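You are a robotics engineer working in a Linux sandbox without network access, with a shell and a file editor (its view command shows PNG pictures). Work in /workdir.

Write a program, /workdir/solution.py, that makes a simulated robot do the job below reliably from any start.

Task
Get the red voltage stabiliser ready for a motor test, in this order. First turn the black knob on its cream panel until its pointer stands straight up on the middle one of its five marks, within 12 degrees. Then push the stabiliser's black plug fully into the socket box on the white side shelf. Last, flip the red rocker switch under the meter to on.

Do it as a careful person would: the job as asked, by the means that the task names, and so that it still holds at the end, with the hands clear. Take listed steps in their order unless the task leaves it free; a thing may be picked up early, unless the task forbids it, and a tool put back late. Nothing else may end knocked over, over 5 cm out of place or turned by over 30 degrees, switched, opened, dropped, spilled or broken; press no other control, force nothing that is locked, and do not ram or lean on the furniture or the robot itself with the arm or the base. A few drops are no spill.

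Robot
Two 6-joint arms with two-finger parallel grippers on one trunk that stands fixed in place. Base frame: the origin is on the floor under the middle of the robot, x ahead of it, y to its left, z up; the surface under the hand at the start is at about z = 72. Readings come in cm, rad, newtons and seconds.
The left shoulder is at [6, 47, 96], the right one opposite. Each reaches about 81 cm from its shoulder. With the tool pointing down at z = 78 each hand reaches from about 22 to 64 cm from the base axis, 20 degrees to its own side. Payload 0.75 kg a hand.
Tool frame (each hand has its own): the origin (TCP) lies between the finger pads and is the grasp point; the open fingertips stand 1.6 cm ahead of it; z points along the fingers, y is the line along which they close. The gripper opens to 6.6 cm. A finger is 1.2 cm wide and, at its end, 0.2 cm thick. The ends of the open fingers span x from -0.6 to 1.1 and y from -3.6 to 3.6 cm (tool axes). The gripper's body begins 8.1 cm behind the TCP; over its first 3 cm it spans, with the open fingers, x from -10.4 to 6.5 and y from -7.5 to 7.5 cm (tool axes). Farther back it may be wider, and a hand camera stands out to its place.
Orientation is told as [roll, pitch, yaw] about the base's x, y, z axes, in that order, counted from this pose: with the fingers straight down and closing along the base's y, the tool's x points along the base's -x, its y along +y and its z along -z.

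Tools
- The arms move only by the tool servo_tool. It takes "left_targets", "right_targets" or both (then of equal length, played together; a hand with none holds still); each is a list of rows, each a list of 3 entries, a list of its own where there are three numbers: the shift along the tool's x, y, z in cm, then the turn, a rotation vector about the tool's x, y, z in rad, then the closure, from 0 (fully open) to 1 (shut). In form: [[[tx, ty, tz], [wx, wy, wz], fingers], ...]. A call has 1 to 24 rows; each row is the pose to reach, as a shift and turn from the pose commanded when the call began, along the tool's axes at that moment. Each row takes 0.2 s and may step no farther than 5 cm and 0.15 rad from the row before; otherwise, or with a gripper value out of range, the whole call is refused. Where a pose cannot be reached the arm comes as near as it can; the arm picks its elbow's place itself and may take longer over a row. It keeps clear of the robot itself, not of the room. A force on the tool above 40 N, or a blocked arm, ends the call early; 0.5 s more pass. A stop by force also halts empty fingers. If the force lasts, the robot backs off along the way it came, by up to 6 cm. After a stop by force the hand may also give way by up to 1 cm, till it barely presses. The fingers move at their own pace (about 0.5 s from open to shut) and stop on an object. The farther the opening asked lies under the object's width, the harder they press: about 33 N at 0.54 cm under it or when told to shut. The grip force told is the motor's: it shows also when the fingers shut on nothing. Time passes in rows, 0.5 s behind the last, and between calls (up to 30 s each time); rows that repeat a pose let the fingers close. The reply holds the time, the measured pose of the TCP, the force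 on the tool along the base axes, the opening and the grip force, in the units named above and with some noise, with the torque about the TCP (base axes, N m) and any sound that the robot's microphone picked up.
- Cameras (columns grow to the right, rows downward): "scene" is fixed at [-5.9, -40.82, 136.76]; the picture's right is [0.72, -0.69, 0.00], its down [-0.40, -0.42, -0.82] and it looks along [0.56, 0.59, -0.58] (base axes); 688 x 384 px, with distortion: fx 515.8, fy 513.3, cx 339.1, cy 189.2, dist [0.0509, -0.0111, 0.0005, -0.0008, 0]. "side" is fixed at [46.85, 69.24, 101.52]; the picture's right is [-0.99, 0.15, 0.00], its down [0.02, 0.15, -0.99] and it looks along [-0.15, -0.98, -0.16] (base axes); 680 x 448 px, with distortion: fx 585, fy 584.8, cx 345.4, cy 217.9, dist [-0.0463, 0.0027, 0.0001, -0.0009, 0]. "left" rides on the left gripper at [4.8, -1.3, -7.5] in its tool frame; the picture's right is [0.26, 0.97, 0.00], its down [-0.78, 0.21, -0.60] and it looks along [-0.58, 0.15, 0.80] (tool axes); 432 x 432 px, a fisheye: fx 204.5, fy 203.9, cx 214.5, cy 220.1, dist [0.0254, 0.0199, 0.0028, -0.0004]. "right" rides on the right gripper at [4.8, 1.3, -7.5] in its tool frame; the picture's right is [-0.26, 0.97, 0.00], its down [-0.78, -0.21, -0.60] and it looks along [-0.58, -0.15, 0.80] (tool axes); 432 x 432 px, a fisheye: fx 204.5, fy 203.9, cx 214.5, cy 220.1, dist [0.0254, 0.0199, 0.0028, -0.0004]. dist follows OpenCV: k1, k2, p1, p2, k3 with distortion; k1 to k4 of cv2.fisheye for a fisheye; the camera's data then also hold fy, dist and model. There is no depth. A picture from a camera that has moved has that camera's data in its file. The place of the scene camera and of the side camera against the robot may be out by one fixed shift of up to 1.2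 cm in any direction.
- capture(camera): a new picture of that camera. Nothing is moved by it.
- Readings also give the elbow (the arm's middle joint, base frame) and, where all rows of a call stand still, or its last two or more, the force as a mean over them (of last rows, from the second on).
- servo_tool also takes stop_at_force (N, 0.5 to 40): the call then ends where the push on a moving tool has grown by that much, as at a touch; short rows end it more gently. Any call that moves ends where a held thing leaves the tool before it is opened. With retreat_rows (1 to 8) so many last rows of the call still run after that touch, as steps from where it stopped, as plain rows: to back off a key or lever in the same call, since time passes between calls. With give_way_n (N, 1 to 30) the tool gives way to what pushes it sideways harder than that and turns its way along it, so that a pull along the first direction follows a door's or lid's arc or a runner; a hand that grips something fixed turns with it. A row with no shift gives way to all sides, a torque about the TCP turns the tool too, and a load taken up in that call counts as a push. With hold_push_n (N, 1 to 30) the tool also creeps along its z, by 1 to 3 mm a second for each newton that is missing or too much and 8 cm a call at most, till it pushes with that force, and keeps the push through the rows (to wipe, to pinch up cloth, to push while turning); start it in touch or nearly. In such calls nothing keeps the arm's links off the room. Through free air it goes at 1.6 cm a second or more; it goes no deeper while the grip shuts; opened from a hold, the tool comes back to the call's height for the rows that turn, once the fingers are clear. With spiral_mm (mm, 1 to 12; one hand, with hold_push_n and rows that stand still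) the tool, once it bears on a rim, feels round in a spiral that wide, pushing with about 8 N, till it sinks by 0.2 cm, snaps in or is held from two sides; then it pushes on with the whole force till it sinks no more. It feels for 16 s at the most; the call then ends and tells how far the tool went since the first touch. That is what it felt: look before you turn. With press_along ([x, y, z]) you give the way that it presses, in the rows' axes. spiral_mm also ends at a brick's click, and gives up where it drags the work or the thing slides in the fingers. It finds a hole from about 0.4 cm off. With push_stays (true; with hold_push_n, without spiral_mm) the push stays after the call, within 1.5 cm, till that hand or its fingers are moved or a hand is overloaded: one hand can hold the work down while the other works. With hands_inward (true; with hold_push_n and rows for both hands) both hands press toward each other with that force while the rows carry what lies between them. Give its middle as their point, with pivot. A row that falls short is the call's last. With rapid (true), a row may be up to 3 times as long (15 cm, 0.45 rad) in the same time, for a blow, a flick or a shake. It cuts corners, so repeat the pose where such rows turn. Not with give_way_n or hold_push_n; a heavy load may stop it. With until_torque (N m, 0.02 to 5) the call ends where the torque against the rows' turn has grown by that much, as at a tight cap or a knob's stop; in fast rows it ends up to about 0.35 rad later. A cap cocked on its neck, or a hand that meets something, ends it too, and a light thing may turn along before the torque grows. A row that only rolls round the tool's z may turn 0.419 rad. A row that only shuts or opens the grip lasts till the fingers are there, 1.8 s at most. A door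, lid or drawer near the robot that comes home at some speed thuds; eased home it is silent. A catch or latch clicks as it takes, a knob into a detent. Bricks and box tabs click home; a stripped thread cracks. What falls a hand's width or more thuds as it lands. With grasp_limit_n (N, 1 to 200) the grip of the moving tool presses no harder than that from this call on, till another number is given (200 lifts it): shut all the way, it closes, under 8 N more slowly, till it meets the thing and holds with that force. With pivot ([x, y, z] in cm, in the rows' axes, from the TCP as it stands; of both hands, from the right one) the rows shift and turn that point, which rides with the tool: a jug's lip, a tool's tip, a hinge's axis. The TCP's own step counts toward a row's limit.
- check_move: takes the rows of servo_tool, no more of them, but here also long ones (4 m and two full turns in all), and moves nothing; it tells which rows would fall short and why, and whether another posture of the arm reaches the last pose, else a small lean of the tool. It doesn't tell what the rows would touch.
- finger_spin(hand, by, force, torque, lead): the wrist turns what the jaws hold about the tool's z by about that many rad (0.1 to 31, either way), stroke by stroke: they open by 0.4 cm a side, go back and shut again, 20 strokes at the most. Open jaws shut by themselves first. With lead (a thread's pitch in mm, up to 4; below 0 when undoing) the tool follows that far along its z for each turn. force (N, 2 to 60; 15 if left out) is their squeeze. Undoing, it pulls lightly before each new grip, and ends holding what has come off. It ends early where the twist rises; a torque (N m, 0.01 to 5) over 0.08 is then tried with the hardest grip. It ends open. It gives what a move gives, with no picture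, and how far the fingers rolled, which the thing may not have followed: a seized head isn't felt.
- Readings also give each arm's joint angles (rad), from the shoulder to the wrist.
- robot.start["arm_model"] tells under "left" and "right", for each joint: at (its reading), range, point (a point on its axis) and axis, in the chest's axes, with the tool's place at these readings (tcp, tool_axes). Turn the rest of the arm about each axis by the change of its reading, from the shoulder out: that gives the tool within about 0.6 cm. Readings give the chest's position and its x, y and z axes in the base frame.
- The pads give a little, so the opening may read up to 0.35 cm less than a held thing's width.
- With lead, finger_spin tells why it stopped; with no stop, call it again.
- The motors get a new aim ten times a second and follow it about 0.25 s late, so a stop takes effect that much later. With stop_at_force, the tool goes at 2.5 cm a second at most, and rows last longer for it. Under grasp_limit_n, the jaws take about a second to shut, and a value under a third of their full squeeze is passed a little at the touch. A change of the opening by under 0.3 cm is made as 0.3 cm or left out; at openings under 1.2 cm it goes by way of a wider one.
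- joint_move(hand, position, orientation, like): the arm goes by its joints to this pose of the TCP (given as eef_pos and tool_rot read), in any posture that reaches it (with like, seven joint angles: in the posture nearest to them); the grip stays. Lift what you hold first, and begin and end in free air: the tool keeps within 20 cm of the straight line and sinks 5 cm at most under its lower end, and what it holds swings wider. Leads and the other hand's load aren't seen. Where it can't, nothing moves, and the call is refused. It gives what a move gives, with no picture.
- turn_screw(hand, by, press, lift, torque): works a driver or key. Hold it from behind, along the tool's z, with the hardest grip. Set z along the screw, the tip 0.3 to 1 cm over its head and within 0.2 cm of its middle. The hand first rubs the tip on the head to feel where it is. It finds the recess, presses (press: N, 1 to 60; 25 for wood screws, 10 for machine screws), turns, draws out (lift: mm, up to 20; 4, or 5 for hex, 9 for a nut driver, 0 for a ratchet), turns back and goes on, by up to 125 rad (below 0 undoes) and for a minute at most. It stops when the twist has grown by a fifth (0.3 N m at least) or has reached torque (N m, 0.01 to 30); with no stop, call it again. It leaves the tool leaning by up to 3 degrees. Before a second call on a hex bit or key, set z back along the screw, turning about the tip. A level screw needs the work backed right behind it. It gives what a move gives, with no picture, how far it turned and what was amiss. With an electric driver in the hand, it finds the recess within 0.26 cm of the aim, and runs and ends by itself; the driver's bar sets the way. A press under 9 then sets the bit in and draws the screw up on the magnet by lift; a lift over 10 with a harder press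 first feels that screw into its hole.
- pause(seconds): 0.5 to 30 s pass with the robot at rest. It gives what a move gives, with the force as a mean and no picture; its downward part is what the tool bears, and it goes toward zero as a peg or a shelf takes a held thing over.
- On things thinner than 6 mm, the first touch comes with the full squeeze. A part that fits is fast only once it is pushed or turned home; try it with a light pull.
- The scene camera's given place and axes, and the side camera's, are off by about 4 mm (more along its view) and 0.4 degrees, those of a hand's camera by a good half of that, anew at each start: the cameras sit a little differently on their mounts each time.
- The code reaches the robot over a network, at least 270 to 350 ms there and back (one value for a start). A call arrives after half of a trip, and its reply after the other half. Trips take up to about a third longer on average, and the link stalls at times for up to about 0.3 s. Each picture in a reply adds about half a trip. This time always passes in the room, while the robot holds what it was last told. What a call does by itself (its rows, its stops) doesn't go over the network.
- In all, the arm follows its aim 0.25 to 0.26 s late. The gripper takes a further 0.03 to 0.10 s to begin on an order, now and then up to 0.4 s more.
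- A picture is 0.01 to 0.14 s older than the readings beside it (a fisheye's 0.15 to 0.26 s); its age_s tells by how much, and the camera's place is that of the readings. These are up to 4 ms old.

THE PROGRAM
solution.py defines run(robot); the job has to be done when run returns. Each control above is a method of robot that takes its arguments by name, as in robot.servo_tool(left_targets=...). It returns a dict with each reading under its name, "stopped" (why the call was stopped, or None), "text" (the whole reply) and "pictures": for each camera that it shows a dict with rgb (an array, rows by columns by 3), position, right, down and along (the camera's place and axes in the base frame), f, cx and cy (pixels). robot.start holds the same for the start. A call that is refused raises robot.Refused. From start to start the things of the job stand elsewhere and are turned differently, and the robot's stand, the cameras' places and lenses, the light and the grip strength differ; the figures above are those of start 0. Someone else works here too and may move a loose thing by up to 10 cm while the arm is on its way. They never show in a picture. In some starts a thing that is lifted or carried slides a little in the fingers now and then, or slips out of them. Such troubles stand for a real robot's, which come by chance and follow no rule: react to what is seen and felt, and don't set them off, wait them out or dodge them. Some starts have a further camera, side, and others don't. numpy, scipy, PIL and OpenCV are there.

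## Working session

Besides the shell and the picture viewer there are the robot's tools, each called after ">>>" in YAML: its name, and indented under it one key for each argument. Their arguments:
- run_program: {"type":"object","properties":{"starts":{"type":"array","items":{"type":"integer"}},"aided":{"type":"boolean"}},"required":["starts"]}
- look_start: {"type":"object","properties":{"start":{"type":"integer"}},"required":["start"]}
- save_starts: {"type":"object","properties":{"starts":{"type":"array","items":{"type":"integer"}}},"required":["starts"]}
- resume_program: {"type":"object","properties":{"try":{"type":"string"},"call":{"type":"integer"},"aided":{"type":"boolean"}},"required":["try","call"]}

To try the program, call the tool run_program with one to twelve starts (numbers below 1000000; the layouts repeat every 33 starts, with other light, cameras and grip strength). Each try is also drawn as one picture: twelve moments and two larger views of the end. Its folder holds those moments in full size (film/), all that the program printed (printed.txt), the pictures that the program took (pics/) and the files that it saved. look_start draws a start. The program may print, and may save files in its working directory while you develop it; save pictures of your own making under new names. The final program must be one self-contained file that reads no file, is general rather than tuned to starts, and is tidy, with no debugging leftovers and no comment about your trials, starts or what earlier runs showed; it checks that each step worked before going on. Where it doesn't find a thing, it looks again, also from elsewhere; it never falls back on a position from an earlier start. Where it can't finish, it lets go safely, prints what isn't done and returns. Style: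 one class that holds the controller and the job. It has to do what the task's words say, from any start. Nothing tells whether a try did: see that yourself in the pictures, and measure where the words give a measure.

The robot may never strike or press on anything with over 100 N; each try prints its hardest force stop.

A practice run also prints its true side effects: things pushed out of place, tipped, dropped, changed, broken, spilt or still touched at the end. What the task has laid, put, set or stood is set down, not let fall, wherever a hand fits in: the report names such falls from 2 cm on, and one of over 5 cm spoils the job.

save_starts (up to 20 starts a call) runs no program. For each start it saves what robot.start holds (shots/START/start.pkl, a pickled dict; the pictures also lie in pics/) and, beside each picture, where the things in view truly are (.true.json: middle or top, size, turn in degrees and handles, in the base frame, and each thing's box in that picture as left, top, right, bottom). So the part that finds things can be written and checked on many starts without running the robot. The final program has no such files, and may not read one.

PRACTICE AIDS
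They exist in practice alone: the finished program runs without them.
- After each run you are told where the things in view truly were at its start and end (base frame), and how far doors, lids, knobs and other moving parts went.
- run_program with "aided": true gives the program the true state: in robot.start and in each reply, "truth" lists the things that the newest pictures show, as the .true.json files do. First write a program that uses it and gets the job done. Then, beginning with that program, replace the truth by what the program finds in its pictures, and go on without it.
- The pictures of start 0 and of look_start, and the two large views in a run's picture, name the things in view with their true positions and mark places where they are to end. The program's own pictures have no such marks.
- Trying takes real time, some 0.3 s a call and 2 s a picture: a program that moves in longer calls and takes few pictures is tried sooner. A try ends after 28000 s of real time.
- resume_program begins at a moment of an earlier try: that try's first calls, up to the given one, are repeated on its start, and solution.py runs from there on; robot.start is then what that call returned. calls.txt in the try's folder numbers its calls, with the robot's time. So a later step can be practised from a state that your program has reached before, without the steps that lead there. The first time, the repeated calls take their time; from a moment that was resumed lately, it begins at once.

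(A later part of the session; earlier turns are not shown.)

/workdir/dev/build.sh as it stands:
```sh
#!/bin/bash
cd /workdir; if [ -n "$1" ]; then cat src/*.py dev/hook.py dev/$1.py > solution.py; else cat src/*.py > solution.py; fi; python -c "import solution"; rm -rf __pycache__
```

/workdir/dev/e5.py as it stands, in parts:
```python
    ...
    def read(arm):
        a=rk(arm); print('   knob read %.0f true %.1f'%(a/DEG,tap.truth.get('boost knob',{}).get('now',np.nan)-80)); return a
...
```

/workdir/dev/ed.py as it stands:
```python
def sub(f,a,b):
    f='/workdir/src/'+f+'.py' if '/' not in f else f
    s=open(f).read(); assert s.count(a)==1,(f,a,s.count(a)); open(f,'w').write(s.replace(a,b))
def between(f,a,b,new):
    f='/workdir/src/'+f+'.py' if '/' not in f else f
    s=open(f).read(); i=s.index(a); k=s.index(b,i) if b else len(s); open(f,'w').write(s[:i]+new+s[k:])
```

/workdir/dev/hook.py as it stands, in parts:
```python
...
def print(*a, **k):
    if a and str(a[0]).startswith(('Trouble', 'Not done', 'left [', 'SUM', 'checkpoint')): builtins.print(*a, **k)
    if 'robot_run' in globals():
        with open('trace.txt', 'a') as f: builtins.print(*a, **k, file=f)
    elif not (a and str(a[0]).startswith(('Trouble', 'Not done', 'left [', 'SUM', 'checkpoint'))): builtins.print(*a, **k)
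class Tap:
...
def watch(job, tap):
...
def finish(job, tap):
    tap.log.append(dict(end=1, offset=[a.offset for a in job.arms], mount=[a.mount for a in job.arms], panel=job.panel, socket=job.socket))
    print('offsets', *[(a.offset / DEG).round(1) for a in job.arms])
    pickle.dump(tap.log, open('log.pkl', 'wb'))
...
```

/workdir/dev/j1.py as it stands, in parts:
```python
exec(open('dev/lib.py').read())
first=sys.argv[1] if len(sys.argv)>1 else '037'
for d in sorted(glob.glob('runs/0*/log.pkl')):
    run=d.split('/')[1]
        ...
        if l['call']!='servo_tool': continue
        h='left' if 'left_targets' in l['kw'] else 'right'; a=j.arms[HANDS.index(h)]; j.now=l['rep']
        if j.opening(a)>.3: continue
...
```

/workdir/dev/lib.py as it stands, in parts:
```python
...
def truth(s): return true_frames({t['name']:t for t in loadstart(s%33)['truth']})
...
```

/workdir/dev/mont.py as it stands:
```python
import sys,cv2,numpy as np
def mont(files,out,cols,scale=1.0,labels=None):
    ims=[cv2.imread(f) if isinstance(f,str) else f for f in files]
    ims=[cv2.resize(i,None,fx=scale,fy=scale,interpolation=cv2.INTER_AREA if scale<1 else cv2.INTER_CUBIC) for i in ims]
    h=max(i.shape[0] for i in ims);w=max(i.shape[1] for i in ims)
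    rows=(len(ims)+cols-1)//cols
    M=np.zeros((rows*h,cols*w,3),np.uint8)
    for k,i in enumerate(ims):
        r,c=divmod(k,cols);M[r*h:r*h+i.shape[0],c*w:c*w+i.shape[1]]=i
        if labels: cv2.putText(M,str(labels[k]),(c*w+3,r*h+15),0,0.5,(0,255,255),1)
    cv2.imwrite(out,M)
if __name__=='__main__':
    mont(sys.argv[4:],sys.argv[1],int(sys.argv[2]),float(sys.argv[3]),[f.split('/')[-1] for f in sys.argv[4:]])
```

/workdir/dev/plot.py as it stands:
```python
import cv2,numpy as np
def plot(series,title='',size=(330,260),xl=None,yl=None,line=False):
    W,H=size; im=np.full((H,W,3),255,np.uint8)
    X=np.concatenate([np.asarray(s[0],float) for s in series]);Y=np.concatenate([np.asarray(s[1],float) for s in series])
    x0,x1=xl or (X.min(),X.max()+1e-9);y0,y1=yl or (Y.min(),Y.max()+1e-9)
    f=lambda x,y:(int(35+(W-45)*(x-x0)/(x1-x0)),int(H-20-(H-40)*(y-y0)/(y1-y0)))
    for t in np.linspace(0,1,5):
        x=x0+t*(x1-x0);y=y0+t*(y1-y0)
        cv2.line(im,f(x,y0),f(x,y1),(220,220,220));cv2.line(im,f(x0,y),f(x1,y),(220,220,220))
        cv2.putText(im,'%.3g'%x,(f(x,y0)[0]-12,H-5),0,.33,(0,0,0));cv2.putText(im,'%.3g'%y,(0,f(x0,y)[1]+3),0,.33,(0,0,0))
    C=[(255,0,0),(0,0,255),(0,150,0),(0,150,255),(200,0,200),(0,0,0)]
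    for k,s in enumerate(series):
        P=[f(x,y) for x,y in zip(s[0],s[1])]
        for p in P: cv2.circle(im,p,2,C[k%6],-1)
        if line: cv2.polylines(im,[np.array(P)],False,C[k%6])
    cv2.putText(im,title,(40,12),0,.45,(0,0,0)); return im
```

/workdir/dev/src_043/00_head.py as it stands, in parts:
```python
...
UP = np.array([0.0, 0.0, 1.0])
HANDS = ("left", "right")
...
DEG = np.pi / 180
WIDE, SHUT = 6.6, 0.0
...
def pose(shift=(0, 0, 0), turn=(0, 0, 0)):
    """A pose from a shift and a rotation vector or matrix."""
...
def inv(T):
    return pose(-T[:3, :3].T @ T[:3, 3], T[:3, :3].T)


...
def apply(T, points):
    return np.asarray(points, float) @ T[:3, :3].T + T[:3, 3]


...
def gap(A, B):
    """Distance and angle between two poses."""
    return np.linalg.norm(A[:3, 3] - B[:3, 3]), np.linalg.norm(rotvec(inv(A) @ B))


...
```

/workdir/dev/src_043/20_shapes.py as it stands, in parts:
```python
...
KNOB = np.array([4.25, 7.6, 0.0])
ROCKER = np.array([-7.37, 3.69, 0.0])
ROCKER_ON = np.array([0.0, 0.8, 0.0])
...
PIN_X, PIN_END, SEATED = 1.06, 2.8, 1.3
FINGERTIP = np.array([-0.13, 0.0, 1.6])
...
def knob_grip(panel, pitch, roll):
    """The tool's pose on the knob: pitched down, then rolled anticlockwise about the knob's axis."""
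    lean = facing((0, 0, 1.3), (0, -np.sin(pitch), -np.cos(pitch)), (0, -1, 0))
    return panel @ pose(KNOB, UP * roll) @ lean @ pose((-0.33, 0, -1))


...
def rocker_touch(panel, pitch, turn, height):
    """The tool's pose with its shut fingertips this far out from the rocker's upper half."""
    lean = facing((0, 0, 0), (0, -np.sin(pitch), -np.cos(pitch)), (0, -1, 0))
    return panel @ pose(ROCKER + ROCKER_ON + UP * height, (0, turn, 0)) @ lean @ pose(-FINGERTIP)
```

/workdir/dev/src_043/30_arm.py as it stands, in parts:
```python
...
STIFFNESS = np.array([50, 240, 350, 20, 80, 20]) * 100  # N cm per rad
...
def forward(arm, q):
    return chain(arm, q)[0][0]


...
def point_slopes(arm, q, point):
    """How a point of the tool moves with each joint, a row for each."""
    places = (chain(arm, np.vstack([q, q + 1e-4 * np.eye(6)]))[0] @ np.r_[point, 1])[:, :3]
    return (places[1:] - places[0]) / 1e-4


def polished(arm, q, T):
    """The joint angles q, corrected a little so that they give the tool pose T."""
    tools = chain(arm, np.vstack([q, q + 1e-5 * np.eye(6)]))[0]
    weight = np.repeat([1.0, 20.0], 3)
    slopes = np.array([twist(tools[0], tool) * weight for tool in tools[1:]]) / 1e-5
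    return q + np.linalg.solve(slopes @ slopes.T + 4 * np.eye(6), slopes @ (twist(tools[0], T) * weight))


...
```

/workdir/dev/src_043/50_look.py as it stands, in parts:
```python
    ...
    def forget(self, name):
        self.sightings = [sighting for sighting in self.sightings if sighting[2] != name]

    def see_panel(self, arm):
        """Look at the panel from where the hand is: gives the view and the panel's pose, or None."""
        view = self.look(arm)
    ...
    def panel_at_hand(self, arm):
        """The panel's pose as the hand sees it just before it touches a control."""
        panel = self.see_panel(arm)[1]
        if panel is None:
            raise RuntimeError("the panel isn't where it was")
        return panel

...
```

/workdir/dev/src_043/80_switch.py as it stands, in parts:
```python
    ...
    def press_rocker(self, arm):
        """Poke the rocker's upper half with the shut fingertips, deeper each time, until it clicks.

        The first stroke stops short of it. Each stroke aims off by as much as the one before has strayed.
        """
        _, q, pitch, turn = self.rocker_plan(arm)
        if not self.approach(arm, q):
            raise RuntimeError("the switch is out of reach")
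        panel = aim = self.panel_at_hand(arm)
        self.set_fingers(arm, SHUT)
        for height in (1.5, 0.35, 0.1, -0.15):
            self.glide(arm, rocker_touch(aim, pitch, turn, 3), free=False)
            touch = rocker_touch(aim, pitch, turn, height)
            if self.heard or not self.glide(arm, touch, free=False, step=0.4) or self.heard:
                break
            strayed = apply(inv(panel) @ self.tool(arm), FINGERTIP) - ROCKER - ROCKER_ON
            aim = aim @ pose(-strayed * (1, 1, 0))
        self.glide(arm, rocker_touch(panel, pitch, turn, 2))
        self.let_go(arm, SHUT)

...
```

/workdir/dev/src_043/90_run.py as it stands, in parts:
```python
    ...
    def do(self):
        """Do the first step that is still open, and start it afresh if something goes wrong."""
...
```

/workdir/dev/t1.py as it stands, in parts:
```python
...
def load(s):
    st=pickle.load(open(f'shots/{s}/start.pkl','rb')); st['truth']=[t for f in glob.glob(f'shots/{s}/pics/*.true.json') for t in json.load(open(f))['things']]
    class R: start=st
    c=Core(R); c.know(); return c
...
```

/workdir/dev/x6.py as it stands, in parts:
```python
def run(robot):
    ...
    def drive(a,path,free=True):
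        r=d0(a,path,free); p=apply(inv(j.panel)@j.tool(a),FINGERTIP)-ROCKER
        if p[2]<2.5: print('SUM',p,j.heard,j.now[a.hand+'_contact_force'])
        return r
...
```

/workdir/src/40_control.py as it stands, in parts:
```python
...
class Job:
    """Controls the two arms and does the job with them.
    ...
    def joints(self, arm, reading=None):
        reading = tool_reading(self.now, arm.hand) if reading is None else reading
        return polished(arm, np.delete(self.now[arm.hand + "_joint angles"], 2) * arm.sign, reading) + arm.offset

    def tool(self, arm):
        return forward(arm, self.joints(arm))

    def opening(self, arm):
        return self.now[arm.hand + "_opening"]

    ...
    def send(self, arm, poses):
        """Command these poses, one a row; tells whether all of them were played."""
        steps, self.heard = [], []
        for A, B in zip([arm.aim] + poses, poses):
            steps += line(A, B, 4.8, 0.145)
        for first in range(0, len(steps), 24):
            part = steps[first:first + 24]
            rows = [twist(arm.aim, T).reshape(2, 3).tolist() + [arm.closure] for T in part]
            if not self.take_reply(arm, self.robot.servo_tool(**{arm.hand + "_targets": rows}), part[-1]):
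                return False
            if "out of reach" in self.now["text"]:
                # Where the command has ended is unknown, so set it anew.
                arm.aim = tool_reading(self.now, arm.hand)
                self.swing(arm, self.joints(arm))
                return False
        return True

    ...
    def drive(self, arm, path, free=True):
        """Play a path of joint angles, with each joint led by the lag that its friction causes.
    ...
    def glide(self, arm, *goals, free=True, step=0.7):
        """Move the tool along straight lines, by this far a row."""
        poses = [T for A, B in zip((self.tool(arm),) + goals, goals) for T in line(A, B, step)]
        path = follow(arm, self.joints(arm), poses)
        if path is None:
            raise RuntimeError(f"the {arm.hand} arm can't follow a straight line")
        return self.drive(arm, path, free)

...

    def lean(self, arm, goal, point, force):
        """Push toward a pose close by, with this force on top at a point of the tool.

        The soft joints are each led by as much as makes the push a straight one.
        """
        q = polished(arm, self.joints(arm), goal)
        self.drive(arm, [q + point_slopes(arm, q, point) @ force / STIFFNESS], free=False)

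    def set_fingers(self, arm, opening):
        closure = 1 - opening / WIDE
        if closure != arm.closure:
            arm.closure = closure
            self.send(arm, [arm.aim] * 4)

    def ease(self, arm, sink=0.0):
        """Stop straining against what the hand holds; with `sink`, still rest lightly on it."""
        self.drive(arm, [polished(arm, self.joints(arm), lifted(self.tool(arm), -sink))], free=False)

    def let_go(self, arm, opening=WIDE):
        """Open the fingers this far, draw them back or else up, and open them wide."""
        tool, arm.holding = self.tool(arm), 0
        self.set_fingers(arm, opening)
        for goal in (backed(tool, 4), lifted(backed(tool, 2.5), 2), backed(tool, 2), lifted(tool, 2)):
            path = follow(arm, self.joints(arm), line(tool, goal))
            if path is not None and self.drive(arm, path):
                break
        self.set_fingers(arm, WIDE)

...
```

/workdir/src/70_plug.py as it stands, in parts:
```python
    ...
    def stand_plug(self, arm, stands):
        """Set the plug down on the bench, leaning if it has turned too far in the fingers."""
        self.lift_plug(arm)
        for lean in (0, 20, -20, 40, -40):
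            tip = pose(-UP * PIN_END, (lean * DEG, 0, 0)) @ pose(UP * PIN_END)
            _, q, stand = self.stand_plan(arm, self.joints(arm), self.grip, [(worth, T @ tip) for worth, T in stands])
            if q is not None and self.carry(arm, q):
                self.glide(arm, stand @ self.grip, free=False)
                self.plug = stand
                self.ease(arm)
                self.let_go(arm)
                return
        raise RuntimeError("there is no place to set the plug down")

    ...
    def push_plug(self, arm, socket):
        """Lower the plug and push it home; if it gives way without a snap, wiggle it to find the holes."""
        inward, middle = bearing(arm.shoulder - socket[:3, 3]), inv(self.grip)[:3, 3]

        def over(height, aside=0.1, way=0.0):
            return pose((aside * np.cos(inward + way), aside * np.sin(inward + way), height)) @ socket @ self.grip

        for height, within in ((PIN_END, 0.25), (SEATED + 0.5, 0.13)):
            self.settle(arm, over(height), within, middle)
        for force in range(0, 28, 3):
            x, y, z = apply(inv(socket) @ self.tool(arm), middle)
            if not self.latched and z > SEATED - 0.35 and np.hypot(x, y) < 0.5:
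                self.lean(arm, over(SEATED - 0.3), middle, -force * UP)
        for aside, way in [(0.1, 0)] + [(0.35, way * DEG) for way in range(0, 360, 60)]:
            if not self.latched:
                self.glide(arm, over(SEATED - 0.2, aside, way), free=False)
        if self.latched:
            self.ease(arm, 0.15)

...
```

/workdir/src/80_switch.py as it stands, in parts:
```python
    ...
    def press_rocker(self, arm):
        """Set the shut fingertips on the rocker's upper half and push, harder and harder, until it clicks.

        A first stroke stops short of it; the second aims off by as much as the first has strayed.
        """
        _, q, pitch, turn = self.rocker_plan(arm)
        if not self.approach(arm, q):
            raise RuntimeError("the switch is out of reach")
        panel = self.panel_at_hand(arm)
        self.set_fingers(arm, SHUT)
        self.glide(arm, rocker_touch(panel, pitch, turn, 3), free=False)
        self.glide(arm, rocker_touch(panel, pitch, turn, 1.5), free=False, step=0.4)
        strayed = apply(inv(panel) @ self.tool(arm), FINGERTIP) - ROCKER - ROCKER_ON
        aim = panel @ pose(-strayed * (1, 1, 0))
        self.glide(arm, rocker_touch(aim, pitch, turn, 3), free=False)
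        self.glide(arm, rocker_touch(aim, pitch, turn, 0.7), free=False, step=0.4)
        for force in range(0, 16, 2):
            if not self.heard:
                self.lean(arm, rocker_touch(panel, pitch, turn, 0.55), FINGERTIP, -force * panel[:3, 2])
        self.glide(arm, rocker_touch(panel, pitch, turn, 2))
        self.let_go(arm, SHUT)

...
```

```bash
cd /workdir && python - <<'E'
exec(open('dev/ed.py').read())
between('40_control','    def lean(','    def set_fingers','''    def bear(self, arm, force, goal=None):
        """Press down with this force, where the tool is or toward a pose close by; with 0 the arm stops straining.

        The soft joints are each led by as much as makes the push a straight one.
        """
        q = self.joints(arm) if goal is None else polished(arm, self.joints(arm), goal)
        self.drive(arm, [q - point_slopes(arm, q, (0, 0, 0)) @ UP * force / STIFFNESS], free=False)

''')
between('40_control','    def ease(','    def let_go','')
sub('60_knob','self.ease(arm)','self.bear(arm, 0)')
sub('70_plug','self.ease(arm)\n','self.bear(arm, 0)\n')
sub('70_plug','self.ease(arm, 0.15)','self.bear(arm, 3)')
sub('70_plug','self.lean(arm, over(SEATED - 0.3), middle, -force * UP)','self.bear(arm, force, over(SEATED - 0.3))')
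between('80_switch','''        """Set the shut fingertips''','''        _, q, pitch, turn =''','''        """Poke the rocker's upper half with the shut fingertips, deeper each time, until it clicks.

        The first stroke stops short of it. Each stroke aims off by as much as the one before has strayed.
        """
''')
between('80_switch','''        panel = self.panel_at_hand''','''        self.glide(arm, rocker_touch(panel, pitch, turn, 2))''','''        panel = aim = self.panel_at_hand(arm)
        self.set_fingers(arm, SHUT)
        for height in (1.5, 0.65, 0.4, 0.15, -0.1):
            self.glide(arm, rocker_touch(aim, pitch, turn, 3), free=False)
            touch = rocker_touch(aim, pitch, turn, height)
            if self.heard or not self.glide(arm, touch, free=False, step=0.4) or self.heard:
                break
            strayed = apply(inv(panel) @ self.tool(arm), FINGERTIP) - ROCKER - ROCKER_ON - UP * height
            aim = aim @ pose(-strayed * (1, 1, height > 1))
''')
E
cat > dev/j2.py <<'E'
exec(open('dev/lib.py').read())
first=sys.argv[1] if len(sys.argv)>1 else '037'
for d in sorted(glob.glob('runs/0*/log.pkl')):
    run=d.split('/')[1]
    if run<first: continue
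    L=pickle.load(open(d,'rb')); C=[l for l in L if 'call' in l]; e=L[-1]
    if e.get('panel') is None or C[0]['rep']['clock']>1: continue
    j=Job(SimpleNamespace(start=C[0]['rep']))
    for a,o in zip(j.arms,e['offset']): a.offset=o
    out=[]
    for k,l in enumerate(C):
        if l['call']!='servo_tool': continue
        h='left' if 'left_targets' in l['kw'] else 'right'; a=j.arms[HANDS.index(h)]; j.now=l['rep']; rows=l['kw'][h+'_targets']
        p=apply(inv(e['panel'])@j.tool(a),(.33,0,1))-KNOB
        if rows[0][2]==1 and len(rows)>6 and np.abs(p).max()<3:
            b=C[k-1]['rep']; j.now=b; p0=apply(inv(e['panel'])@j.tool(a),(.33,0,1))-KNOB
            out.append('%s(%.1f %.1f %.1f)>(%.1f %.1f %.1f) op%.1f>%.1f F%.0f %s%s'%(h[0],*p0,*p,b[h+'_opening'],l['rep'][h+'_opening'],np.linalg.norm(l['rep'][h+'_contact_force']),'c'*l['rep']['text'].count('click'),' STOP'*bool(l['rep']['stopped'])))
    print(run[4:],' | '.join(out))
E
python dev/j2.py 039
```

```text
start297 r(-0.1 0.0 1.4)>(-0.1 0.1 1.4) op2.9>2.9 F17 c | r(-0.1 -0.1 1.4)>(-0.0 -0.0 1.4) op2.9>2.9 F20 c
start298 r(0.0 -0.0 1.4)>(0.0 -0.0 1.4) op2.9>2.9 F17 c | r(-0.0 0.0 1.4)>(0.1 0.0 1.4) op2.9>2.9 F16 c
start299 r(-0.0 -0.1 1.4)>(-0.1 -0.2 1.4) op3.3>2.9 F28 c | r(-0.0 -0.1 1.3)>(-0.1 -0.1 1.4) op2.9>2.9 F28 c
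start301 r(-0.0 -0.0 1.4)>(-0.1 -0.1 1.5) op2.9>2.9 F23 c | r(-0.1 0.1 1.4)>(-0.0 0.0 1.4) op2.9>2.9 F19 c
start302 r(-0.1 0.1 1.5)>(-0.1 0.1 1.5) op2.9>2.9 F17 c | r(-0.0 -0.1 1.4)>(-0.1 -0.1 1.5) op3.0>3.0 F22 c
start303 l(0.1 -0.1 1.5)>(-0.1 -0.1 1.5) op3.0>2.9 F22 c | l(0.1 -0.1 1.4)>(-0.0 -0.2 1.5) op2.9>2.9 F27 c
start304 r(-0.0 0.0 1.4)>(-0.0 0.0 1.4) op2.9>2.9 F16 c | r(0.0 -0.2 1.4)>(-0.1 -0.2 1.4) op2.9>2.9 F22 c
start305 r(0.2 -0.2 1.4)>(0.0 -0.2 1.4) op3.0>3.0 F24 c | r(0.1 -0.1 1.4)>(0.0 -0.2 1.4) op2.9>2.9 F21 c
start306 r(-0.1 0.1 1.3)>(-0.1 0.2 1.2) op2.9>2.9 F12 c | r(-0.1 0.1 1.2)>(-0.0 0.1 1.3) op2.9>2.9 F15 c
start307 r(0.0 -0.2 1.3)>(-0.1 -0.1 1.4) op3.0>2.9 F18 c | r(-0.0 -0.1 1.4)>(-0.0 -0.0 1.4) op2.9>2.9 F18 c
start308 r(0.2 -0.2 1.3)>(-0.1 -0.2 1.3) op3.0>3.0 F17 c | r(0.0 -0.1 1.2)>(-0.1 0.0 1.3) op3.0>3.0 F18 c
start314 l(-0.0 -0.1 1.3)>(0.0 0.2 1.4) op3.5>3.0 F23 c | l(-0.0 -0.1 1.5)>(-0.0 -0.1 1.4) op2.9>2.9 F16 
start333 r(-0.0 -0.1 1.4)>(-0.0 0.1 1.4) op3.5>2.9 F15 c | r(0.1 -0.3 1.4)>(-0.1 -0.3 1.4) op2.9>2.9 F24 c
start347 l(0.0 0.0 1.3)>(0.0 0.0 1.3) op3.5>3.5 F16 c | l(0.1 -0.3 1.4)>(-0.1 -0.2 1.4) op2.9>2.9 F18 c
start380 l(-0.1 -0.0 1.4)>(0.1 0.3 1.4) op3.5>2.9 F17 c | l(-0.1 0.0 1.2)>(-0.0 -0.0 1.2) op3.7>3.7 F16 c
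start413 l(-0.0 -0.1 1.3)>(-0.0 -0.0 1.3) op3.6>3.5 F17 c | l(0.0 -0.1 1.4)>(-0.0 -0.1 1.4) op2.9>2.9 F9 c
start347 l(0.0 -0.1 1.3)>(-0.0 -0.0 1.3) op3.5>3.5 F14 c | l(0.0 -0.1 1.4)>(-0.1 -0.1 1.4) op3.0>2.9 F16 c
start380 l(-0.0 0.0 1.4)>(-0.0 -0.0 1.5) op3.5>3.5 F17 c | l(-0.0 -0.2 1.4)>(-0.1 -0.2 1.4) op2.9>2.9 F15 c
start413 l(-0.0 0.1 1.3)>(0.0 0.1 1.3) op3.5>3.5 F14 c | l(0.0 -0.1 1.4)>(-0.1 -0.1 1.5) op2.9>2.9 F13 c
start342 r(-0.1 0.1 1.4)>(-0.0 0.1 1.4) op2.9>2.9 F19 c | r(0.0 -0.0 1.4)>(-0.0 -0.0 1.4) op2.9>2.9 F18 c
start343 r(0.1 -0.1 1.4)>(-0.1 -0.0 1.5) op3.5>3.5 F18 c | r(0.1 -0.2 1.5)>(-0.1 -0.1 1.6) op2.9>2.9 F19 c
start344 r(-0.1 0.1 1.3)>(-0.1 0.1 1.2) op2.9>2.9 F19 c | r(-0.1 0.2 1.3)>(-0.1 0.1 1.2) op2.9>2.9 F23 c
start345 l(0.1 -0.2 1.3)>(-0.1 -0.3 1.4) op2.9>2.9 F28 c | l(0.1 -0.2 1.3)>(-0.1 -0.3 1.4) op2.9>2.9 F23 c
start346 r(0.3 -0.3 1.3)>(0.0 -0.3 1.4) op3.0>3.0 F26 c | r(0.1 0.0 1.5)>(0.1 -0.0 1.5) op2.9>2.9 F16 c
start348 r(-0.1 0.0 1.4)>(-0.1 0.3 1.5) op3.4>2.9 F18 c | r(0.0 -0.1 1.4)>(-0.1 -0.1 1.4) op2.9>2.9 F28 c
start349 r(-0.0 -0.1 1.4)>(-0.1 -0.1 1.4) op2.9>2.9 F13 c | r(-0.1 0.1 1.4)>(0.0 0.1 1.4) op2.9>2.8 F18 c
start350 r(0.1 -0.1 1.3)>(0.0 -0.1 1.4) op3.0>2.9 F21 c | r(0.1 0.0 1.4)>(0.0 0.0 1.4) op2.9>2.9 F17 c
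start446 l(-0.0 -0.2 1.3)>(-0.2 -0.2 1.3) op3.5>3.5 F14 c | l(0.0 -0.3 1.4)>(-0.2 -0.2 1.4) op2.9>2.9 F16 c
start479 l(0.0 -0.1 1.4)>(-0.1 -0.1 1.4) op3.5>3.5 F19 c | l(-0.0 -0.1 1.4)>(-0.1 -0.1 1.4) op2.9>2.9 F19 c
start351 r(0.1 -0.2 1.5)>(-0.0 -0.2 1.4) op3.0>2.9 F29 c | r(0.1 -0.2 1.5)>(-0.0 -0.2 1.5) op2.9>2.9 F20 c
start352 l(-0.1 0.3 1.1)>(0.0 0.0 1.4) op3.7>3.0 F11  STOP | l(-0.0 0.2 1.2)>(0.0 1.3 1.1) op3.7>2.8 F5 cc STOP | l(0.2 -0.2 1.4)>(-0.0 -0.3 1.5) op2.9>2.9 F19 c
start353 r(0.1 -0.1 1.4)>(0.0 0.0 1.3) op3.0>2.9 F25 c | r(-0.0 0.1 1.6)>(0.0 0.0 1.5) op2.9>2.9 F20 c
start354 r(-0.1 -0.0 1.4)>(-0.1 -0.0 1.4) op2.9>2.9 F29 c | r(-0.1 0.0 1.4)>(-0.1 -0.0 1.3) op2.9>2.9 F17 c
start355 r(0.2 -0.2 1.4)>(-0.0 -0.1 1.4) op2.9>2.9 F26 c | r(0.1 -0.0 1.4)>(0.0 -0.1 1.4) op2.9>2.9 F23 c
start356 r(0.0 0.1 1.2)>(0.1 0.4 1.4) op3.3>3.0 F19 c | r(0.1 -0.1 1.3)>(-0.0 -0.1 1.4) op2.9>2.9 F21 c
start357 r(-0.0 0.1 1.3)>(0.0 0.1 1.3) op2.9>2.9 F13 c | r(0.0 0.1 1.4)>(0.0 0.0 1.4) op2.9>2.9 F12 c
start358 r(-0.1 -0.0 1.4)>(-0.1 -0.0 1.4) op2.9>2.9 F18 c | r(-0.0 -0.0 1.4)>(-0.0 0.0 1.4) op2.9>2.9 F16 c
start359 r(0.1 -0.1 1.3)>(-0.1 -0.0 1.4) op3.0>2.9 F25 c | r(0.0 -0.0 1.4)>(-0.0 -0.0 1.4) op2.9>2.9 F23 c
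start360 r(0.1 -0.1 1.3)>(0.0 -0.1 1.3) op3.3>3.0 F20 c | r(0.1 -0.2 1.3)>(-0.0 -0.2 1.3) op2.9>2.9 F26 c
start361 r(-0.1 0.1 1.2)>(-0.1 0.2 1.2) op2.9>2.9 F24 c | r(-0.1 -0.0 1.3)>(-0.1 0.0 1.3) op2.9>2.9 F22 c
start362 l(0.0 -0.2 1.5)>(-0.1 -0.3 1.6) op2.9>2.9 F26 c | l(0.0 -0.1 1.4)>(-0.0 -0.2 1.5) op2.9>2.9 F19 
```

```bash
cd /workdir && sed -i 's/lean = facing((0, 0, 1.3), (0, -np.sin(pitch)/lean = facing((0, 0, 1.4), (0, -np.sin(pitch)/' src/20_shapes.py && cat > dev/j3.py <<'E'
exec(open('dev/lib.py').read())
first=sys.argv[1] if len(sys.argv)>1 else '037'
for d in sorted(glob.glob('runs/0*/log.pkl')):
    run=d.split('/')[1]
    if run<first: continue
    L=pickle.load(open(d,'rb')); C=[l for l in L if 'call' in l]; e=L[-1]
    if e.get('panel') is None or C[0]['rep']['clock']>1: continue
    P,S,G=truth(int(run.split('start')[1]))
    k=[i for i,l in enumerate(L) if l.get('fit')=='plug_shape']
    g=[i for i,l in enumerate(L) if l.get('call')=='servo_tool' and i>k[0] and list(l['kw'].values())[0][0][2]==1][0]
    f=L[max(i for i in k if i<g)]
    print(run[4:],'plug %.1f %3.0f'%(gap(f['T'],G)[0],gap(f['T'],G)[1]/DEG),'panel %.1f'%gap(e['panel'],P)[0],end=' ; ')
E
python dev/j3.py 037
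```

```text
start201 plug 1.2   5 panel 0.5 ; start215 plug 0.6   4 panel 1.0 ; start219 plug 0.3   3 panel 0.3 ; start229 plug 0.4   0 panel 0.7 ; start230 plug 0.2   1 panel 0.3 ; start263 plug 0.4   3 panel 0.5 ; start297 plug 0.5   3 panel 0.3 ; start298 plug 0.6   1 panel 0.2 ; start299 plug 0.3   1 panel 0.3 ; start301 plug 1.1   2 panel 0.5 ; start302 plug 0.8   3 panel 1.0 ; start303 plug 0.8   3 panel 0.8 ; start304 plug 0.5   2 panel 0.3 ; start305 plug 0.2   2 panel 0.2 ; start306 plug 0.2   3 panel 0.3 ; start307 plug 0.5   1 panel 0.6 ; start308 plug 0.4   3 panel 0.3 ; start314 plug 0.5   3 panel 1.0 ; start333 plug 0.9   1 panel 0.4 ; Traceback (most recent call last):
  File "/workdir/dev/j3.py", line 10, in <module>
    g=[i for i,l in enumerate(L) if l.get('call')=='servo_tool' and i>k[0] and list(l['kw'].values())[0][0][2]==1][0]
      ~~~~~~~~~~~~~~~~~~~~~~~~~~~~~~~~~~~~~~~~~~~~~~~~~~~~~~~~~~~~~~~~~~~~~~~~~~~~~~~~~~~~~~~~~~~~~~~~~~~~~~~~~~~~^^^
IndexError: list index out of range
```

```bash
cd /workdir && python dev/j3.py 042
```

```text
start347 plug 0.7   2 panel 0.8 ; start380 plug 0.9   8 panel 1.0 ; start413 plug 0.5   3 panel 0.9 ; start342 plug 0.7   2 panel 0.4 ; start343 plug 0.6   2 panel 0.3 ; start344 plug 0.5   4 panel 0.6 ; start345 plug 0.6   6 panel 1.0 ; start346 plug 0.5   1 panel 0.4 ; start348 plug 0.8   9 panel 0.8 ; start349 plug 0.4   2 panel 0.3 ; start350 plug 0.6   9 panel 0.6 ; start446 plug 0.6   3 panel 0.9 ; start479 plug 0.6   3 panel 0.9 ; start351 plug 0.4   2 panel 0.4 ; start352 plug 1.7   2 panel 2.1 ; start353 plug 0.5   3 panel 0.7 ; start354 plug 0.6   4 panel 0.4 ; start355 plug 0.3   2 panel 0.4 ; start356 plug 0.2   2 panel 0.3 ; start357 plug 0.3   4 panel 0.7 ; start358 plug 0.5   3 panel 0.6 ; start359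 plug 0.6   2 panel 0.6 ; start360 plug 0.6   2 panel 0.4 ; start361 plug 0.6   2 panel 0.7 ; start362 plug 0.2   2 panel 0.3 ; 
```

```bash
cd /workdir && python - <<'E'
exec(open('dev/ed.py').read())
sub('50_look','''        self.sightings = [sighting for sighting in self.sightings if sighting[2] != name]
''','''        self.sightings = [sighting for sighting in self.sightings if sighting[2] != name]
        for arm in self.arms:
            arm.calibrated = any(sighting[0] is arm for sighting in self.sightings)
''')
E
cat > dev/w6.py <<'E'
PATIENCE=7
def run(robot):
    tap=Tap(robot); j=Job(tap); watch(j,tap); rng=np.random.default_rng(int(abs(robot.start['left_eef_pos'][0])*100)); done=set()
    def shift_panel(d):
        D=pose(j.panel[:3,:3]@d); print('SUM panel shifted',d); S=[]
        for arm,read,name,seen in j.sightings:
            cam=forward(arm,read+arm.offset)@arm.mount
            S.append((arm,read,name,inv(cam)@D@cam@seen if name=='panel' else seen))
        j.sightings=S; j.panel=D@j.panel
    which=rng.choice(['turn_knob','press_rocker']); f0=getattr(j,which); p0=j.find_plug
    def f(*a):
        if 'p' not in done: done.add('p'); print('SUM at',which); shift_panel(np.array([rng.choice([-8,-5,-2.5,2.5,5,8]),0,rng.uniform(0,3)]))
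        return f0(*a)
    def p(*a):
        p0(*a)
        if 'g' not in done:
            done.add('g'); t=rng.uniform(-1.5,1.5); d=j.panel[:3,:3]@(np.array([np.sin(t),0,np.cos(t)])*rng.choice([2,4,8])); j.plug=pose(d)@j.plug; print('SUM plug shifted',d)
    setattr(j,which,f); j.find_plug=p
    try: j.do()
    finally:
        finish(j,tap); t=open('trace.txt').read()
        print('SUM',{k:t.count('> '+k) for k in 'turn_knob find_plug confirm_plug restand_plug take_plug push_plug press_rocker'.split()})
E
dev/build.sh w6
```

```text
(no output)
```

>>> run_program:
  starts: [330,331,334,336]

```text
start 330: the program ran to its end; ended at 362 s after 150 calls; force stops 0; side effects: none; picture: runs/049_start330/film.png
truly, at the start (base frame, cm): boost knob middle [44.1, -19.7, 79.6], turned to 0.0 degrees (shut 0.0, open 160.0); stabiliser plug middle [38.7, 3.3, 74.0], turned -127.0 degrees; socket middle [57.3, 6.4, 72.5], turned 45.0 degrees; stabiliser switch middle [51.9, -11.1, 75.6], turned to -12.0 degrees (shut -12.0, open 12.0); stabiliser cord middle [52.0, 6.2, 71.9]; voltage stabiliser middle [58.6, -26.3, 80.6], turned 50.0 degrees; purple slot pick middle [44.4, -30.1, 73.0], turned 140.0 degrees; bearing cup middle [42.0, -38.0, 72.8], turned 45.0 degrees; insulation film square middle [25.2, -39.4, 72.0], its own corners [[26.6, -40.3, 72.0], [26.2, -38.0, 72.0], [23.9, -38.5, 72.0], [24.3, -40.7, 72.0]], 100% lying open; wooden tool handle middle [48.3, -36.2, 73.3], turned 146.0 degrees; insulation film square middle [27.4, -42.6, 72.0], its own corners [[27.5, -44.3, 72.0], [29.0, -42.6, 72.0], [27.2, -41.0, 72.0], [25.7, -42.7, 72.0]], 100% lying open; insulation film square middle [22.7, -41.9, 72.0], its own corners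 [[23.7, -43.2, 72.0], [24.0, -40.9, 72.0], [21.6, -40.6, 72.0], [21.4, -42.9, 72.0]], 100% lying open; insulation film square middle [24.8, -45.2, 72.0], its own corners [[24.5, -46.8, 72.0], [26.4, -45.6, 72.0], [25.2, -43.6, 72.0], [23.2, -44.8, 72.0]], 100% lying open; steel pin middle [45.1, -44.0, 72.1], turned 45.0 degrees; insulation film square middle [20.2, -44.5, 72.0], its own corners [[20.8, -46.0, 72.0], [21.7, -43.9, 72.0], [19.5, -42.9, 72.0], [18.6, -45.0, 72.0]], 100% lying open
truly, at the end (base frame, cm): boost knob middle [44.1, -19.7, 79.6], turned to 80.0 degrees (shut 0.0, open 160.0); stabiliser plug middle [56.6, 7.0, 73.9], turned -134.0 degrees; socket middle [57.3, 6.4, 72.5], turned 45.0 degrees; stabiliser switch middle [51.9, -11.1, 75.8], turned to 12.0 degrees (shut -12.0, open 12.0); insulation film square middle [25.2, -39.4, 72.0], its own corners [[26.6, -40.3, 72.0], [26.2, -38.0, 72.0], [23.9, -38.5, 72.0], [24.3, -40.7, 72.0]], 100% lying open; insulation film square middle [27.4, -42.6, 72.0], its own corners [[27.5, -44.3, 72.0], [29.0, -42.6, 72.0], [27.2, -41.0, 72.0], [25.7, -42.7, 72.0]], 100% lying open; insulation film square middle [22.7, -41.9, 72.0], its own corners [[23.7, -43.2, 72.0], [24.0, -40.9, 72.0], [21.6, -40.6, 72.0], [21.4, -42.9, 72.0]], 100% lying open; insulation film square middle [24.8, -45.2, 72.0], its own corners [[24.5, -46.8, 72.0], [26.4, -45.6, 72.0], [25.2, -43.6, 72.0], [23.2, -44.8, 72.0]], 100% lying open; insulation film square middle [20.2, -44.5, 72.0], its own corners [[20.8, -46.0, 72.0], [21.7, -43.9, 72.0], [19.5, -42.9, 72.0], [18.6, -45.0, 72.0]], 100% lying open; insulation film square middle [22.3, -47.7, 72.0], its own corners [[21.5, -49.2, 72.0], [23.7, -48.6, 72.0], [23.1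, -46.3, 72.0], [20.9, -46.9, 72.0]], 100% lying open; ball bearing middle [17.7, -49.2, 72.5], turned 45.0 degrees; bearing cup middle [42.0, -38.0, 72.8], turned 45.0 degrees; ball bearing middle [15.6, -53.0, 72.5], turned 45.0 degrees; purple slot pick middle [44.4, -30.1, 73.0], turned 140.0 degrees; wooden tool handle middle [48.3, -36.2, 73.3], turned 146.0 degrees; small motor rotor middle [44.9, -51.4, 74.0], turned 107.0 degrees
truly, parts that move: boost knob turns from 0 (shut) to 160 (open) degrees: 0 at the start, 0 to 82.2 on the way, 80 at the end; stabiliser switch turns from -12 (shut) to 12 (open) degrees: -12 at the start, -12 to 12 on the way, 12 at the end; lighter button slides from 0 (shut) to 4 (open) mm: -0 at the start, -0 to -0 on the way, -0 at the end; voltmeter needle turns from 0 (shut) to 90 (open) degrees: -0 at the start, -0 to 64.6 on the way, 64.6 at the end; small counter wheel turns from 0 (shut) to 360 (open) degrees: 0 at the start, 0 to 0 on the way, 0 at the end
SUM at turn_knob
SUM panel shifted [5.   0.   0.13]
Trouble: the panel isn't where it was
Trouble: the stabiliser's panel wasn't found
SUM plug shifted [-1.86 -0.74  0.  ]
SUM {'turn_knob': 3, 'find_plug': 1, 'confirm_plug': 2, 'restand_plug': 0, 'take_plug': 1, 'push_plug': 1, 'press_rocker': 1}

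start 331: the program ran to its end; ended at 330 s after 130 calls; force stops 0; side effects: none; picture: runs/049_start331/film.png
truly, at the start (base frame, cm): boost knob middle [40.5, -16.1, 79.6], turned to 0.0 degrees (shut 0.0, open 160.0); stabiliser plug middle [40.8, -5.9, 74.0], turned -155.0 degrees; socket middle [53.7, 9.9, 72.5], turned 45.0 degrees; stabiliser switch middle [48.4, -7.6, 75.6], turned to -12.0 degrees (shut -12.0, open 12.0); stabiliser cord middle [54.0, 0.1, 71.3]; voltage stabiliser middle [55.1, -22.8, 80.6], turned 50.0 degrees; purple slot pick middle [40.9, -26.6, 73.0], turned 140.0 degrees; bearing cup middle [38.4, -34.5, 72.8], turned 45.0 degrees; wooden tool handle middle [44.7, -32.6, 73.3], turned 146.0 degrees; insulation film square middle [21.7, -35.9, 72.0], its own corners [[23.1, -36.8, 72.0], [22.7, -34.5, 72.0], [20.3, -34.9, 72.0], [20.7, -37.2, 72.0]], 100% lying open; insulation film square middle [23.8, -39.1, 72.0], its own corners [[24.0, -40.8, 72.0], [25.5, -39.0, 72.0], [23.7, -37.5, 72.0], [22.2, -39.2, 72.0]], 100% lying open; insulation film square middle [19.2, -38.4, 72.0], its own corners [[20.2, -39.7, 72.0], [20.5, -37.4, 72.0], [18.1, -37.1, 72.0], [17.8, -39.4, 72.0]], 100% lying open; insulation film square middle [21.3, -41.7, 72.0], its own corners [[20.9, -43.3, 72.0], [22.9, -42.1, 72.0], [21.6, -40.0, 72.0], [19.7, -41.2, 72.0]], 100% lying open; insulation film square middle [16.6, -40.9, 72.0], its own corners [[17.2, -42.5, 72.0], [18.2, -40.4, 72.0], [16.0, -39.4, 72.0], [15.0, -41.5, 72.0]], 100% lying open; insulation film square middle [18.7, -44.2, 72.0], its own corners [[17.9, -45.7, 72.0], [20.2, -45.1, 72.0], [19.5, -42.7, 72.0], [17.3, -43.3, 72.0]], 100% lying open
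truly, at the end (base frame, cm): boost knob middle [40.5, -16.2, 79.6], turned to 80.0 degrees (shut 0.0, open 160.0); stabiliser plug middle [53.1, 10.6, 73.9], turned -137.0 degrees; socket middle [53.7, 9.9, 72.5], turned 45.0 degrees; stabiliser switch middle [48.3, -7.6, 75.8], turned to 12.0 degrees (shut -12.0, open 12.0); insulation film square middle [23.8, -39.1, 72.0], its own corners [[24.0, -40.8, 72.0], [25.5, -39.0, 72.0], [23.7, -37.5, 72.0], [22.2, -39.2, 72.0]], 100% lying open; insulation film square middle [21.7, -35.9, 72.0], its own corners [[23.1, -36.8, 72.0], [22.7, -34.5, 72.0], [20.3, -34.9, 72.0], [20.7, -37.2, 72.0]], 100% lying open; insulation film square middle [21.3, -41.7, 72.0], its own corners [[20.9, -43.3, 72.0], [22.9, -42.1, 72.0], [21.6, -40.0, 72.0], [19.7, -41.2, 72.0]], 100% lying open; insulation film square middle [19.2, -38.4, 72.0], its own corners [[20.2, -39.7, 72.0], [20.5, -37.4, 72.0], [18.1, -37.1, 72.0], [17.8, -39.4, 72.0]], 100% lying open; insulation film square middle [18.7, -44.2, 72.0], its own corners [[17.9, -45.7, 72.0], [20.2, -45.1, 72.0], [19.5, -42.7, 72.0], [17.3, -43.3, 72.0]], 100% lying open; bearing cup middle [38.4, -34.5, 72.8], turned 45.0 degrees; insulation film square middle [16.6, -40.9, 72.0], its own corners [[17.2, -42.5, 72.0], [18.2, -40.4, 72.0], [16.0, -39.4, 72.0], [15.0, -41.5, 72.0]], 100% lying open; ball bearing middle [14.1, -45.7, 72.5], turned 45.0 degrees; small motor rotor middle [41.4, -47.9, 74.0], turned 107.0 degrees; wooden tool handle middle [44.7, -32.6, 73.3], turned 146.0 degrees; purple slot pick middle [40.9, -26.6, 73.0], turned 140.0 degrees; gas lighter middle [50.2, -42.7, 72.6], turned 7.0 degrees
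truly, parts that move: boost knob turns from 0 (shut) to 160 (open) degrees: 0 at the start, 0 to 80.1 on the way, 80 at the end; stabiliser switch turns from -12 (shut) to 12 (open) degrees: -12 at the start, -12 to 12 on the way, 12 at the end; voltmeter needle turns from 0 (shut) to 90 (open) degrees: -0 at the start, -0 to 64.6 on the way, 64.6 at the end; small counter wheel turns from 0 (shut) to 360 (open) degrees: 0 at the start, 0 to 0 on the way, 0 at the end; spindle clamp disc slides from 0 (shut) to 90 (open) mm: 0 at the start, 0 to 0 on the way, 0 at the end; lighter button slides from 0 (shut) to 4 (open) mm: -0 at the start, -0 to -0 on the way, -0 at the end
SUM at turn_knob
SUM panel shifted [-8.    0.    0.09]
Trouble: the panel isn't where it was
SUM plug shifted [-6.89  4.07  0.  ]
Trouble: the plug isn't where it was
SUM {'turn_knob': 3, 'find_plug': 2, 'confirm_plug': 2, 'restand_plug': 0, 'take_plug': 2, 'push_plug': 1, 'press_rocker': 1}

start 334: the program ran to its end; ended at 311 s after 111 calls; force stops 0; side effects: none; picture: runs/049_start334/film.png
truly, at the start (base frame, cm): boost knob middle [44.1, -19.7, 79.6], turned to 0.0 degrees (shut 0.0, open 160.0); stabiliser plug middle [35.4, 5.8, 74.0], turned -10.0 degrees; socket middle [57.3, 6.4, 72.5], turned 45.0 degrees; stabiliser switch middle [51.9, -11.1, 75.6], turned to -12.0 degrees (shut -12.0, open 12.0); voltage stabiliser middle [58.6, -26.3, 80.6], turned 50.0 degrees; purple slot pick middle [44.4, -30.1, 73.0], turned 140.0 degrees; stabiliser cord middle [51.7, -0.6, 74.9]; bearing cup middle [42.0, -38.0, 72.8], turned 45.0 degrees; wooden tool handle middle [48.3, -36.2, 73.3], turned 146.0 degrees; insulation film square middle [25.2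, -39.4, 72.0], its own corners [[26.6, -40.3, 72.0], [26.2, -38.0, 72.0], [23.9, -38.5, 72.0], [24.3, -40.7, 72.0]], 100% lying open; insulation film square middle [27.4, -42.6, 72.0], its own corners [[27.5, -44.3, 72.0], [29.0, -42.6, 72.0], [27.2, -41.0, 72.0], [25.7, -42.7, 72.0]], 100% lying open; insulation film square middle [22.7, -41.9, 72.0], its own corners [[23.7, -43.2, 72.0], [24.0, -40.9, 72.0], [21.6, -40.6, 72.0], [21.4, -42.9, 72.0]], 100% lying open; insulation film square middle [24.8, -45.2, 72.0], its own corners [[24.5, -46.8, 72.0], [26.4, -45.6, 72.0], [25.2, -43.6, 72.0], [23.2, -44.8, 72.0]], 100% lying open; insulation film square middle [20.2, -44.5, 72.0], its own corners [[20.8, -46.0, 72.0], [21.7, -43.9, 72.0], [19.5, -42.9, 72.0], [18.6, -45.0, 72.0]], 100% lying open; green wire offcut middle [50.0, -49.8, 72.1], turned 45.0 degrees; small motor rotor middle [44.9, -51.4, 74.0], turned 107.0 degrees
truly, at the end (base frame, cm): boost knob middle [44.1, -19.7, 79.6], turned to 80.0 degrees (shut 0.0, open 160.0); stabiliser plug middle [57.9, 5.7, 73.9], turned 44.0 degrees; socket middle [57.3, 6.4, 72.5], turned 45.0 degrees; stabiliser switch middle [51.9, -11.1, 75.8], turned to 12.0 degrees (shut -12.0, open 12.0); insulation film square middle [25.2, -39.4, 72.0], its own corners [[26.6, -40.3, 72.0], [26.2, -38.0, 72.0], [23.9, -38.5, 72.0], [24.3, -40.7, 72.0]], 100% lying open; insulation film square middle [27.4, -42.6, 72.0], its own corners [[27.5, -44.3, 72.0], [29.0, -42.6, 72.0], [27.2, -41.0, 72.0], [25.7, -42.7, 72.0]], 100% lying open; insulation film square middle [22.7, -41.9, 72.0], its own corners [[23.7, -43.2, 72.0], [24.0, -40.9, 72.0], [21.6, -40.6, 72.0], [21.4, -42.9, 72.0]], 100% lying open; insulation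 film square middle [24.8, -45.2, 72.0], its own corners [[24.5, -46.8, 72.0], [26.4, -45.6, 72.0], [25.2, -43.6, 72.0], [23.2, -44.8, 72.0]], 100% lying open; insulation film square middle [20.2, -44.5, 72.0], its own corners [[20.8, -46.0, 72.0], [21.7, -43.9, 72.0], [19.5, -42.9, 72.0], [18.6, -45.0, 72.0]], 100% lying open; insulation film square middle [22.3, -47.7, 72.0], its own corners [[21.5, -49.2, 72.0], [23.7, -48.6, 72.0], [23.1, -46.3, 72.0], [20.9, -46.9, 72.0]], 100% lying open; bearing cup middle [42.0, -38.0, 72.8], turned 45.0 degrees; ball bearing middle [17.7, -49.2, 72.5], turned 45.0 degrees; purple slot pick middle [44.4, -30.1, 73.0], turned 140.0 degrees; wooden tool handle middle [48.3, -36.2, 73.3], turned 146.0 degrees; small motor rotor middle [44.9, -51.4, 74.0], turned 107.0 degrees; voltage stabiliser middle [58.6, -26.3, 80.6], turned 50.0 degrees
truly, parts that move: boost knob turns from 0 (shut) to 160 (open) degrees: 0 at the start, 0 to 80.7 on the way, 80 at the end; stabiliser switch turns from -12 (shut) to 12 (open) degrees: -12 at the start, -12 to 12 on the way, 12 at the end; voltmeter needle turns from 0 (shut) to 90 (open) degrees: -0 at the start, -0 to 64.6 on the way, 64.6 at the end
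SUM plug shifted [-8.    0.26  0.  ]
Trouble: the plug isn't where it was
SUM at press_rocker
SUM panel shifted [-2.5   0.    0.69]
SUM {'turn_knob': 2, 'find_plug': 2, 'confirm_plug': 4, 'restand_plug': 0, 'take_plug': 2, 'push_plug': 1, 'press_rocker': 1}

start 336: the program ran to its end; ended at 345 s after 147 calls; force stops 0; side effects: none; picture: runs/049_start336/film.png
truly, at the start (base frame, cm): boost knob middle [44.1, -12.6, 79.6], turned to 0.0 degrees (shut 0.0, open 160.0); stabiliser plug middle [40.5, -4.7, 74.0], turned 175.0 degrees; socket middle [57.3, 13.4, 72.5], turned 45.0 degrees; stabiliser switch middle [51.9, -4.0, 75.6], turned to -12.0 degrees (shut -12.0, open 12.0); voltage stabiliser middle [58.6, -19.3, 80.6], turned 50.0 degrees; purple slot pick middle [44.4, -23.1, 73.0], turned 140.0 degrees; bearing cup middle [41.9, -30.9, 72.8], turned 45.0 degrees; wooden tool handle middle [48.3, -29.1, 73.3], turned 146.0 degrees; insulation film square middle [25.2, -32.3, 72.0], its own corners [[26.6, -33.2, 72.0], [26.2, -31.0, 72.0], [23.9, -31.4, 72.0], [24.3, -33.7, 72.0]], 100% lying open; insulation film square middle [27.4, -35.6, 72.0], its own corners [[27.5, -37.2, 72.0], [29.0, -35.5, 72.0], [27.2, -33.9, 72.0], [25.7, -35.7, 72.0]], 100% lying open; insulation film square middle [22.7, -34.9, 72.0], its own corners [[23.7, -36.2, 72.0], [24.0, -33.9, 72.0], [21.6, -33.6, 72.0], [21.4, -35.9, 72.0]], 100% lying open; insulation film square middle [24.8, -38.1, 72.0], its own corners [[24.5, -39.7, 72.0], [26.4, -38.5, 72.0], [25.2, -36.5, 72.0], [23.2, -37.7, 72.0]], 100% lying open; capacitor with a cream lead middle [55.7, -34.0, 73.5], turned 146.0 degrees; insulation film square middle [20.1, -37.4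, 72.0], its own corners [[20.8, -38.9, 72.0], [21.7, -36.8, 72.0], [19.5, -35.9, 72.0], [18.6, -38.0, 72.0]], 100% lying open; stabiliser cord middle [53.0, 9.0, 72.8]; gas lighter middle [53.7, -39.1, 72.6], turned 7.0 degrees
truly, at the end (base frame, cm): boost knob middle [44.1, -12.6, 79.6], turned to 80.0 degrees (shut 0.0, open 160.0); stabiliser plug middle [56.6, 14.1, 73.9], turned -135.0 degrees; socket middle [57.3, 13.4, 72.5], turned 45.0 degrees; stabiliser switch middle [51.9, -4.0, 75.8], turned to 12.0 degrees (shut -12.0, open 12.0); insulation film square middle [24.8, -38.1, 72.0], its own corners [[24.5, -39.7, 72.0], [26.4, -38.5, 72.0], [25.2, -36.5, 72.0], [23.2, -37.7, 72.0]], 100% lying open; insulation film square middle [27.4, -35.6, 72.0], its own corners [[27.5, -37.2, 72.0], [29.0, -35.5, 72.0], [27.2, -33.9, 72.0], [25.7, -35.7, 72.0]], 100% lying open; insulation film square middle [22.3, -40.7, 72.0], its own corners [[21.5, -42.1, 72.0], [23.7, -41.5, 72.0], [23.1, -39.2, 72.0], [20.8, -39.8, 72.0]], 100% lying open; insulation film square middle [22.7, -34.9, 72.0], its own corners [[23.7, -36.2, 72.0], [24.0, -33.9, 72.0], [21.6, -33.6, 72.0], [21.4, -35.9, 72.0]], 100% lying open; insulation film square middle [25.2, -32.3, 72.0], its own corners [[26.6, -33.2, 72.0], [26.2, -31.0, 72.0], [23.9, -31.4, 72.0], [24.3, -33.7, 72.0]], 100% lying open; insulation film square middle [20.1, -37.4, 72.0], its own corners [[20.8, -38.9, 72.0], [21.7, -36.8, 72.0], [19.5, -35.9, 72.0], [18.6, -38.0, 72.0]], 100% lying open; ball bearing middle [17.7, -42.1, 72.5], turned 45.0 degrees; ball bearing middle [15.5, -46.0, 72.5], turned 45.0 degrees; bearing cup middle [41.9, -30.9, 72.8], turned 45.0 degrees; small motor rotor middle [44.9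, -44.3, 74.0], turned 107.0 degrees; wooden tool handle middle [48.3, -29.1, 73.3], turned 146.0 degrees; purple slot pick middle [44.4, -23.1, 73.0], turned 140.0 degrees
truly, parts that move: boost knob turns from 0 (shut) to 160 (open) degrees: 0 at the start, 0 to 84.1 on the way, 80 at the end; stabiliser switch turns from -12 (shut) to 12 (open) degrees: -12 at the start, -12 to 12 on the way, 12 at the end; voltmeter needle turns from 0 (shut) to 90 (open) degrees: -0 at the start, -0 to 64.6 on the way, 64.6 at the end; lighter button slides from 0 (shut) to 4 (open) mm: -0 at the start, -0 to -0 on the way, -0 at the end; spindle clamp disc slides from 0 (shut) to 90 (open) mm: 0 at the start, 0 to 0 on the way, 0 at the end
SUM at turn_knob
SUM panel shifted [5.   0.   0.97]
Trouble: the panel isn't where it was
Trouble: the panel isn't where it was
SUM plug shifted [-1.75 -0.96  0.  ]
SUM {'turn_knob': 4, 'find_plug': 1, 'confirm_plug': 1, 'restand_plug': 0, 'take_plug': 1, 'push_plug': 1, 'press_rocker': 1}
```

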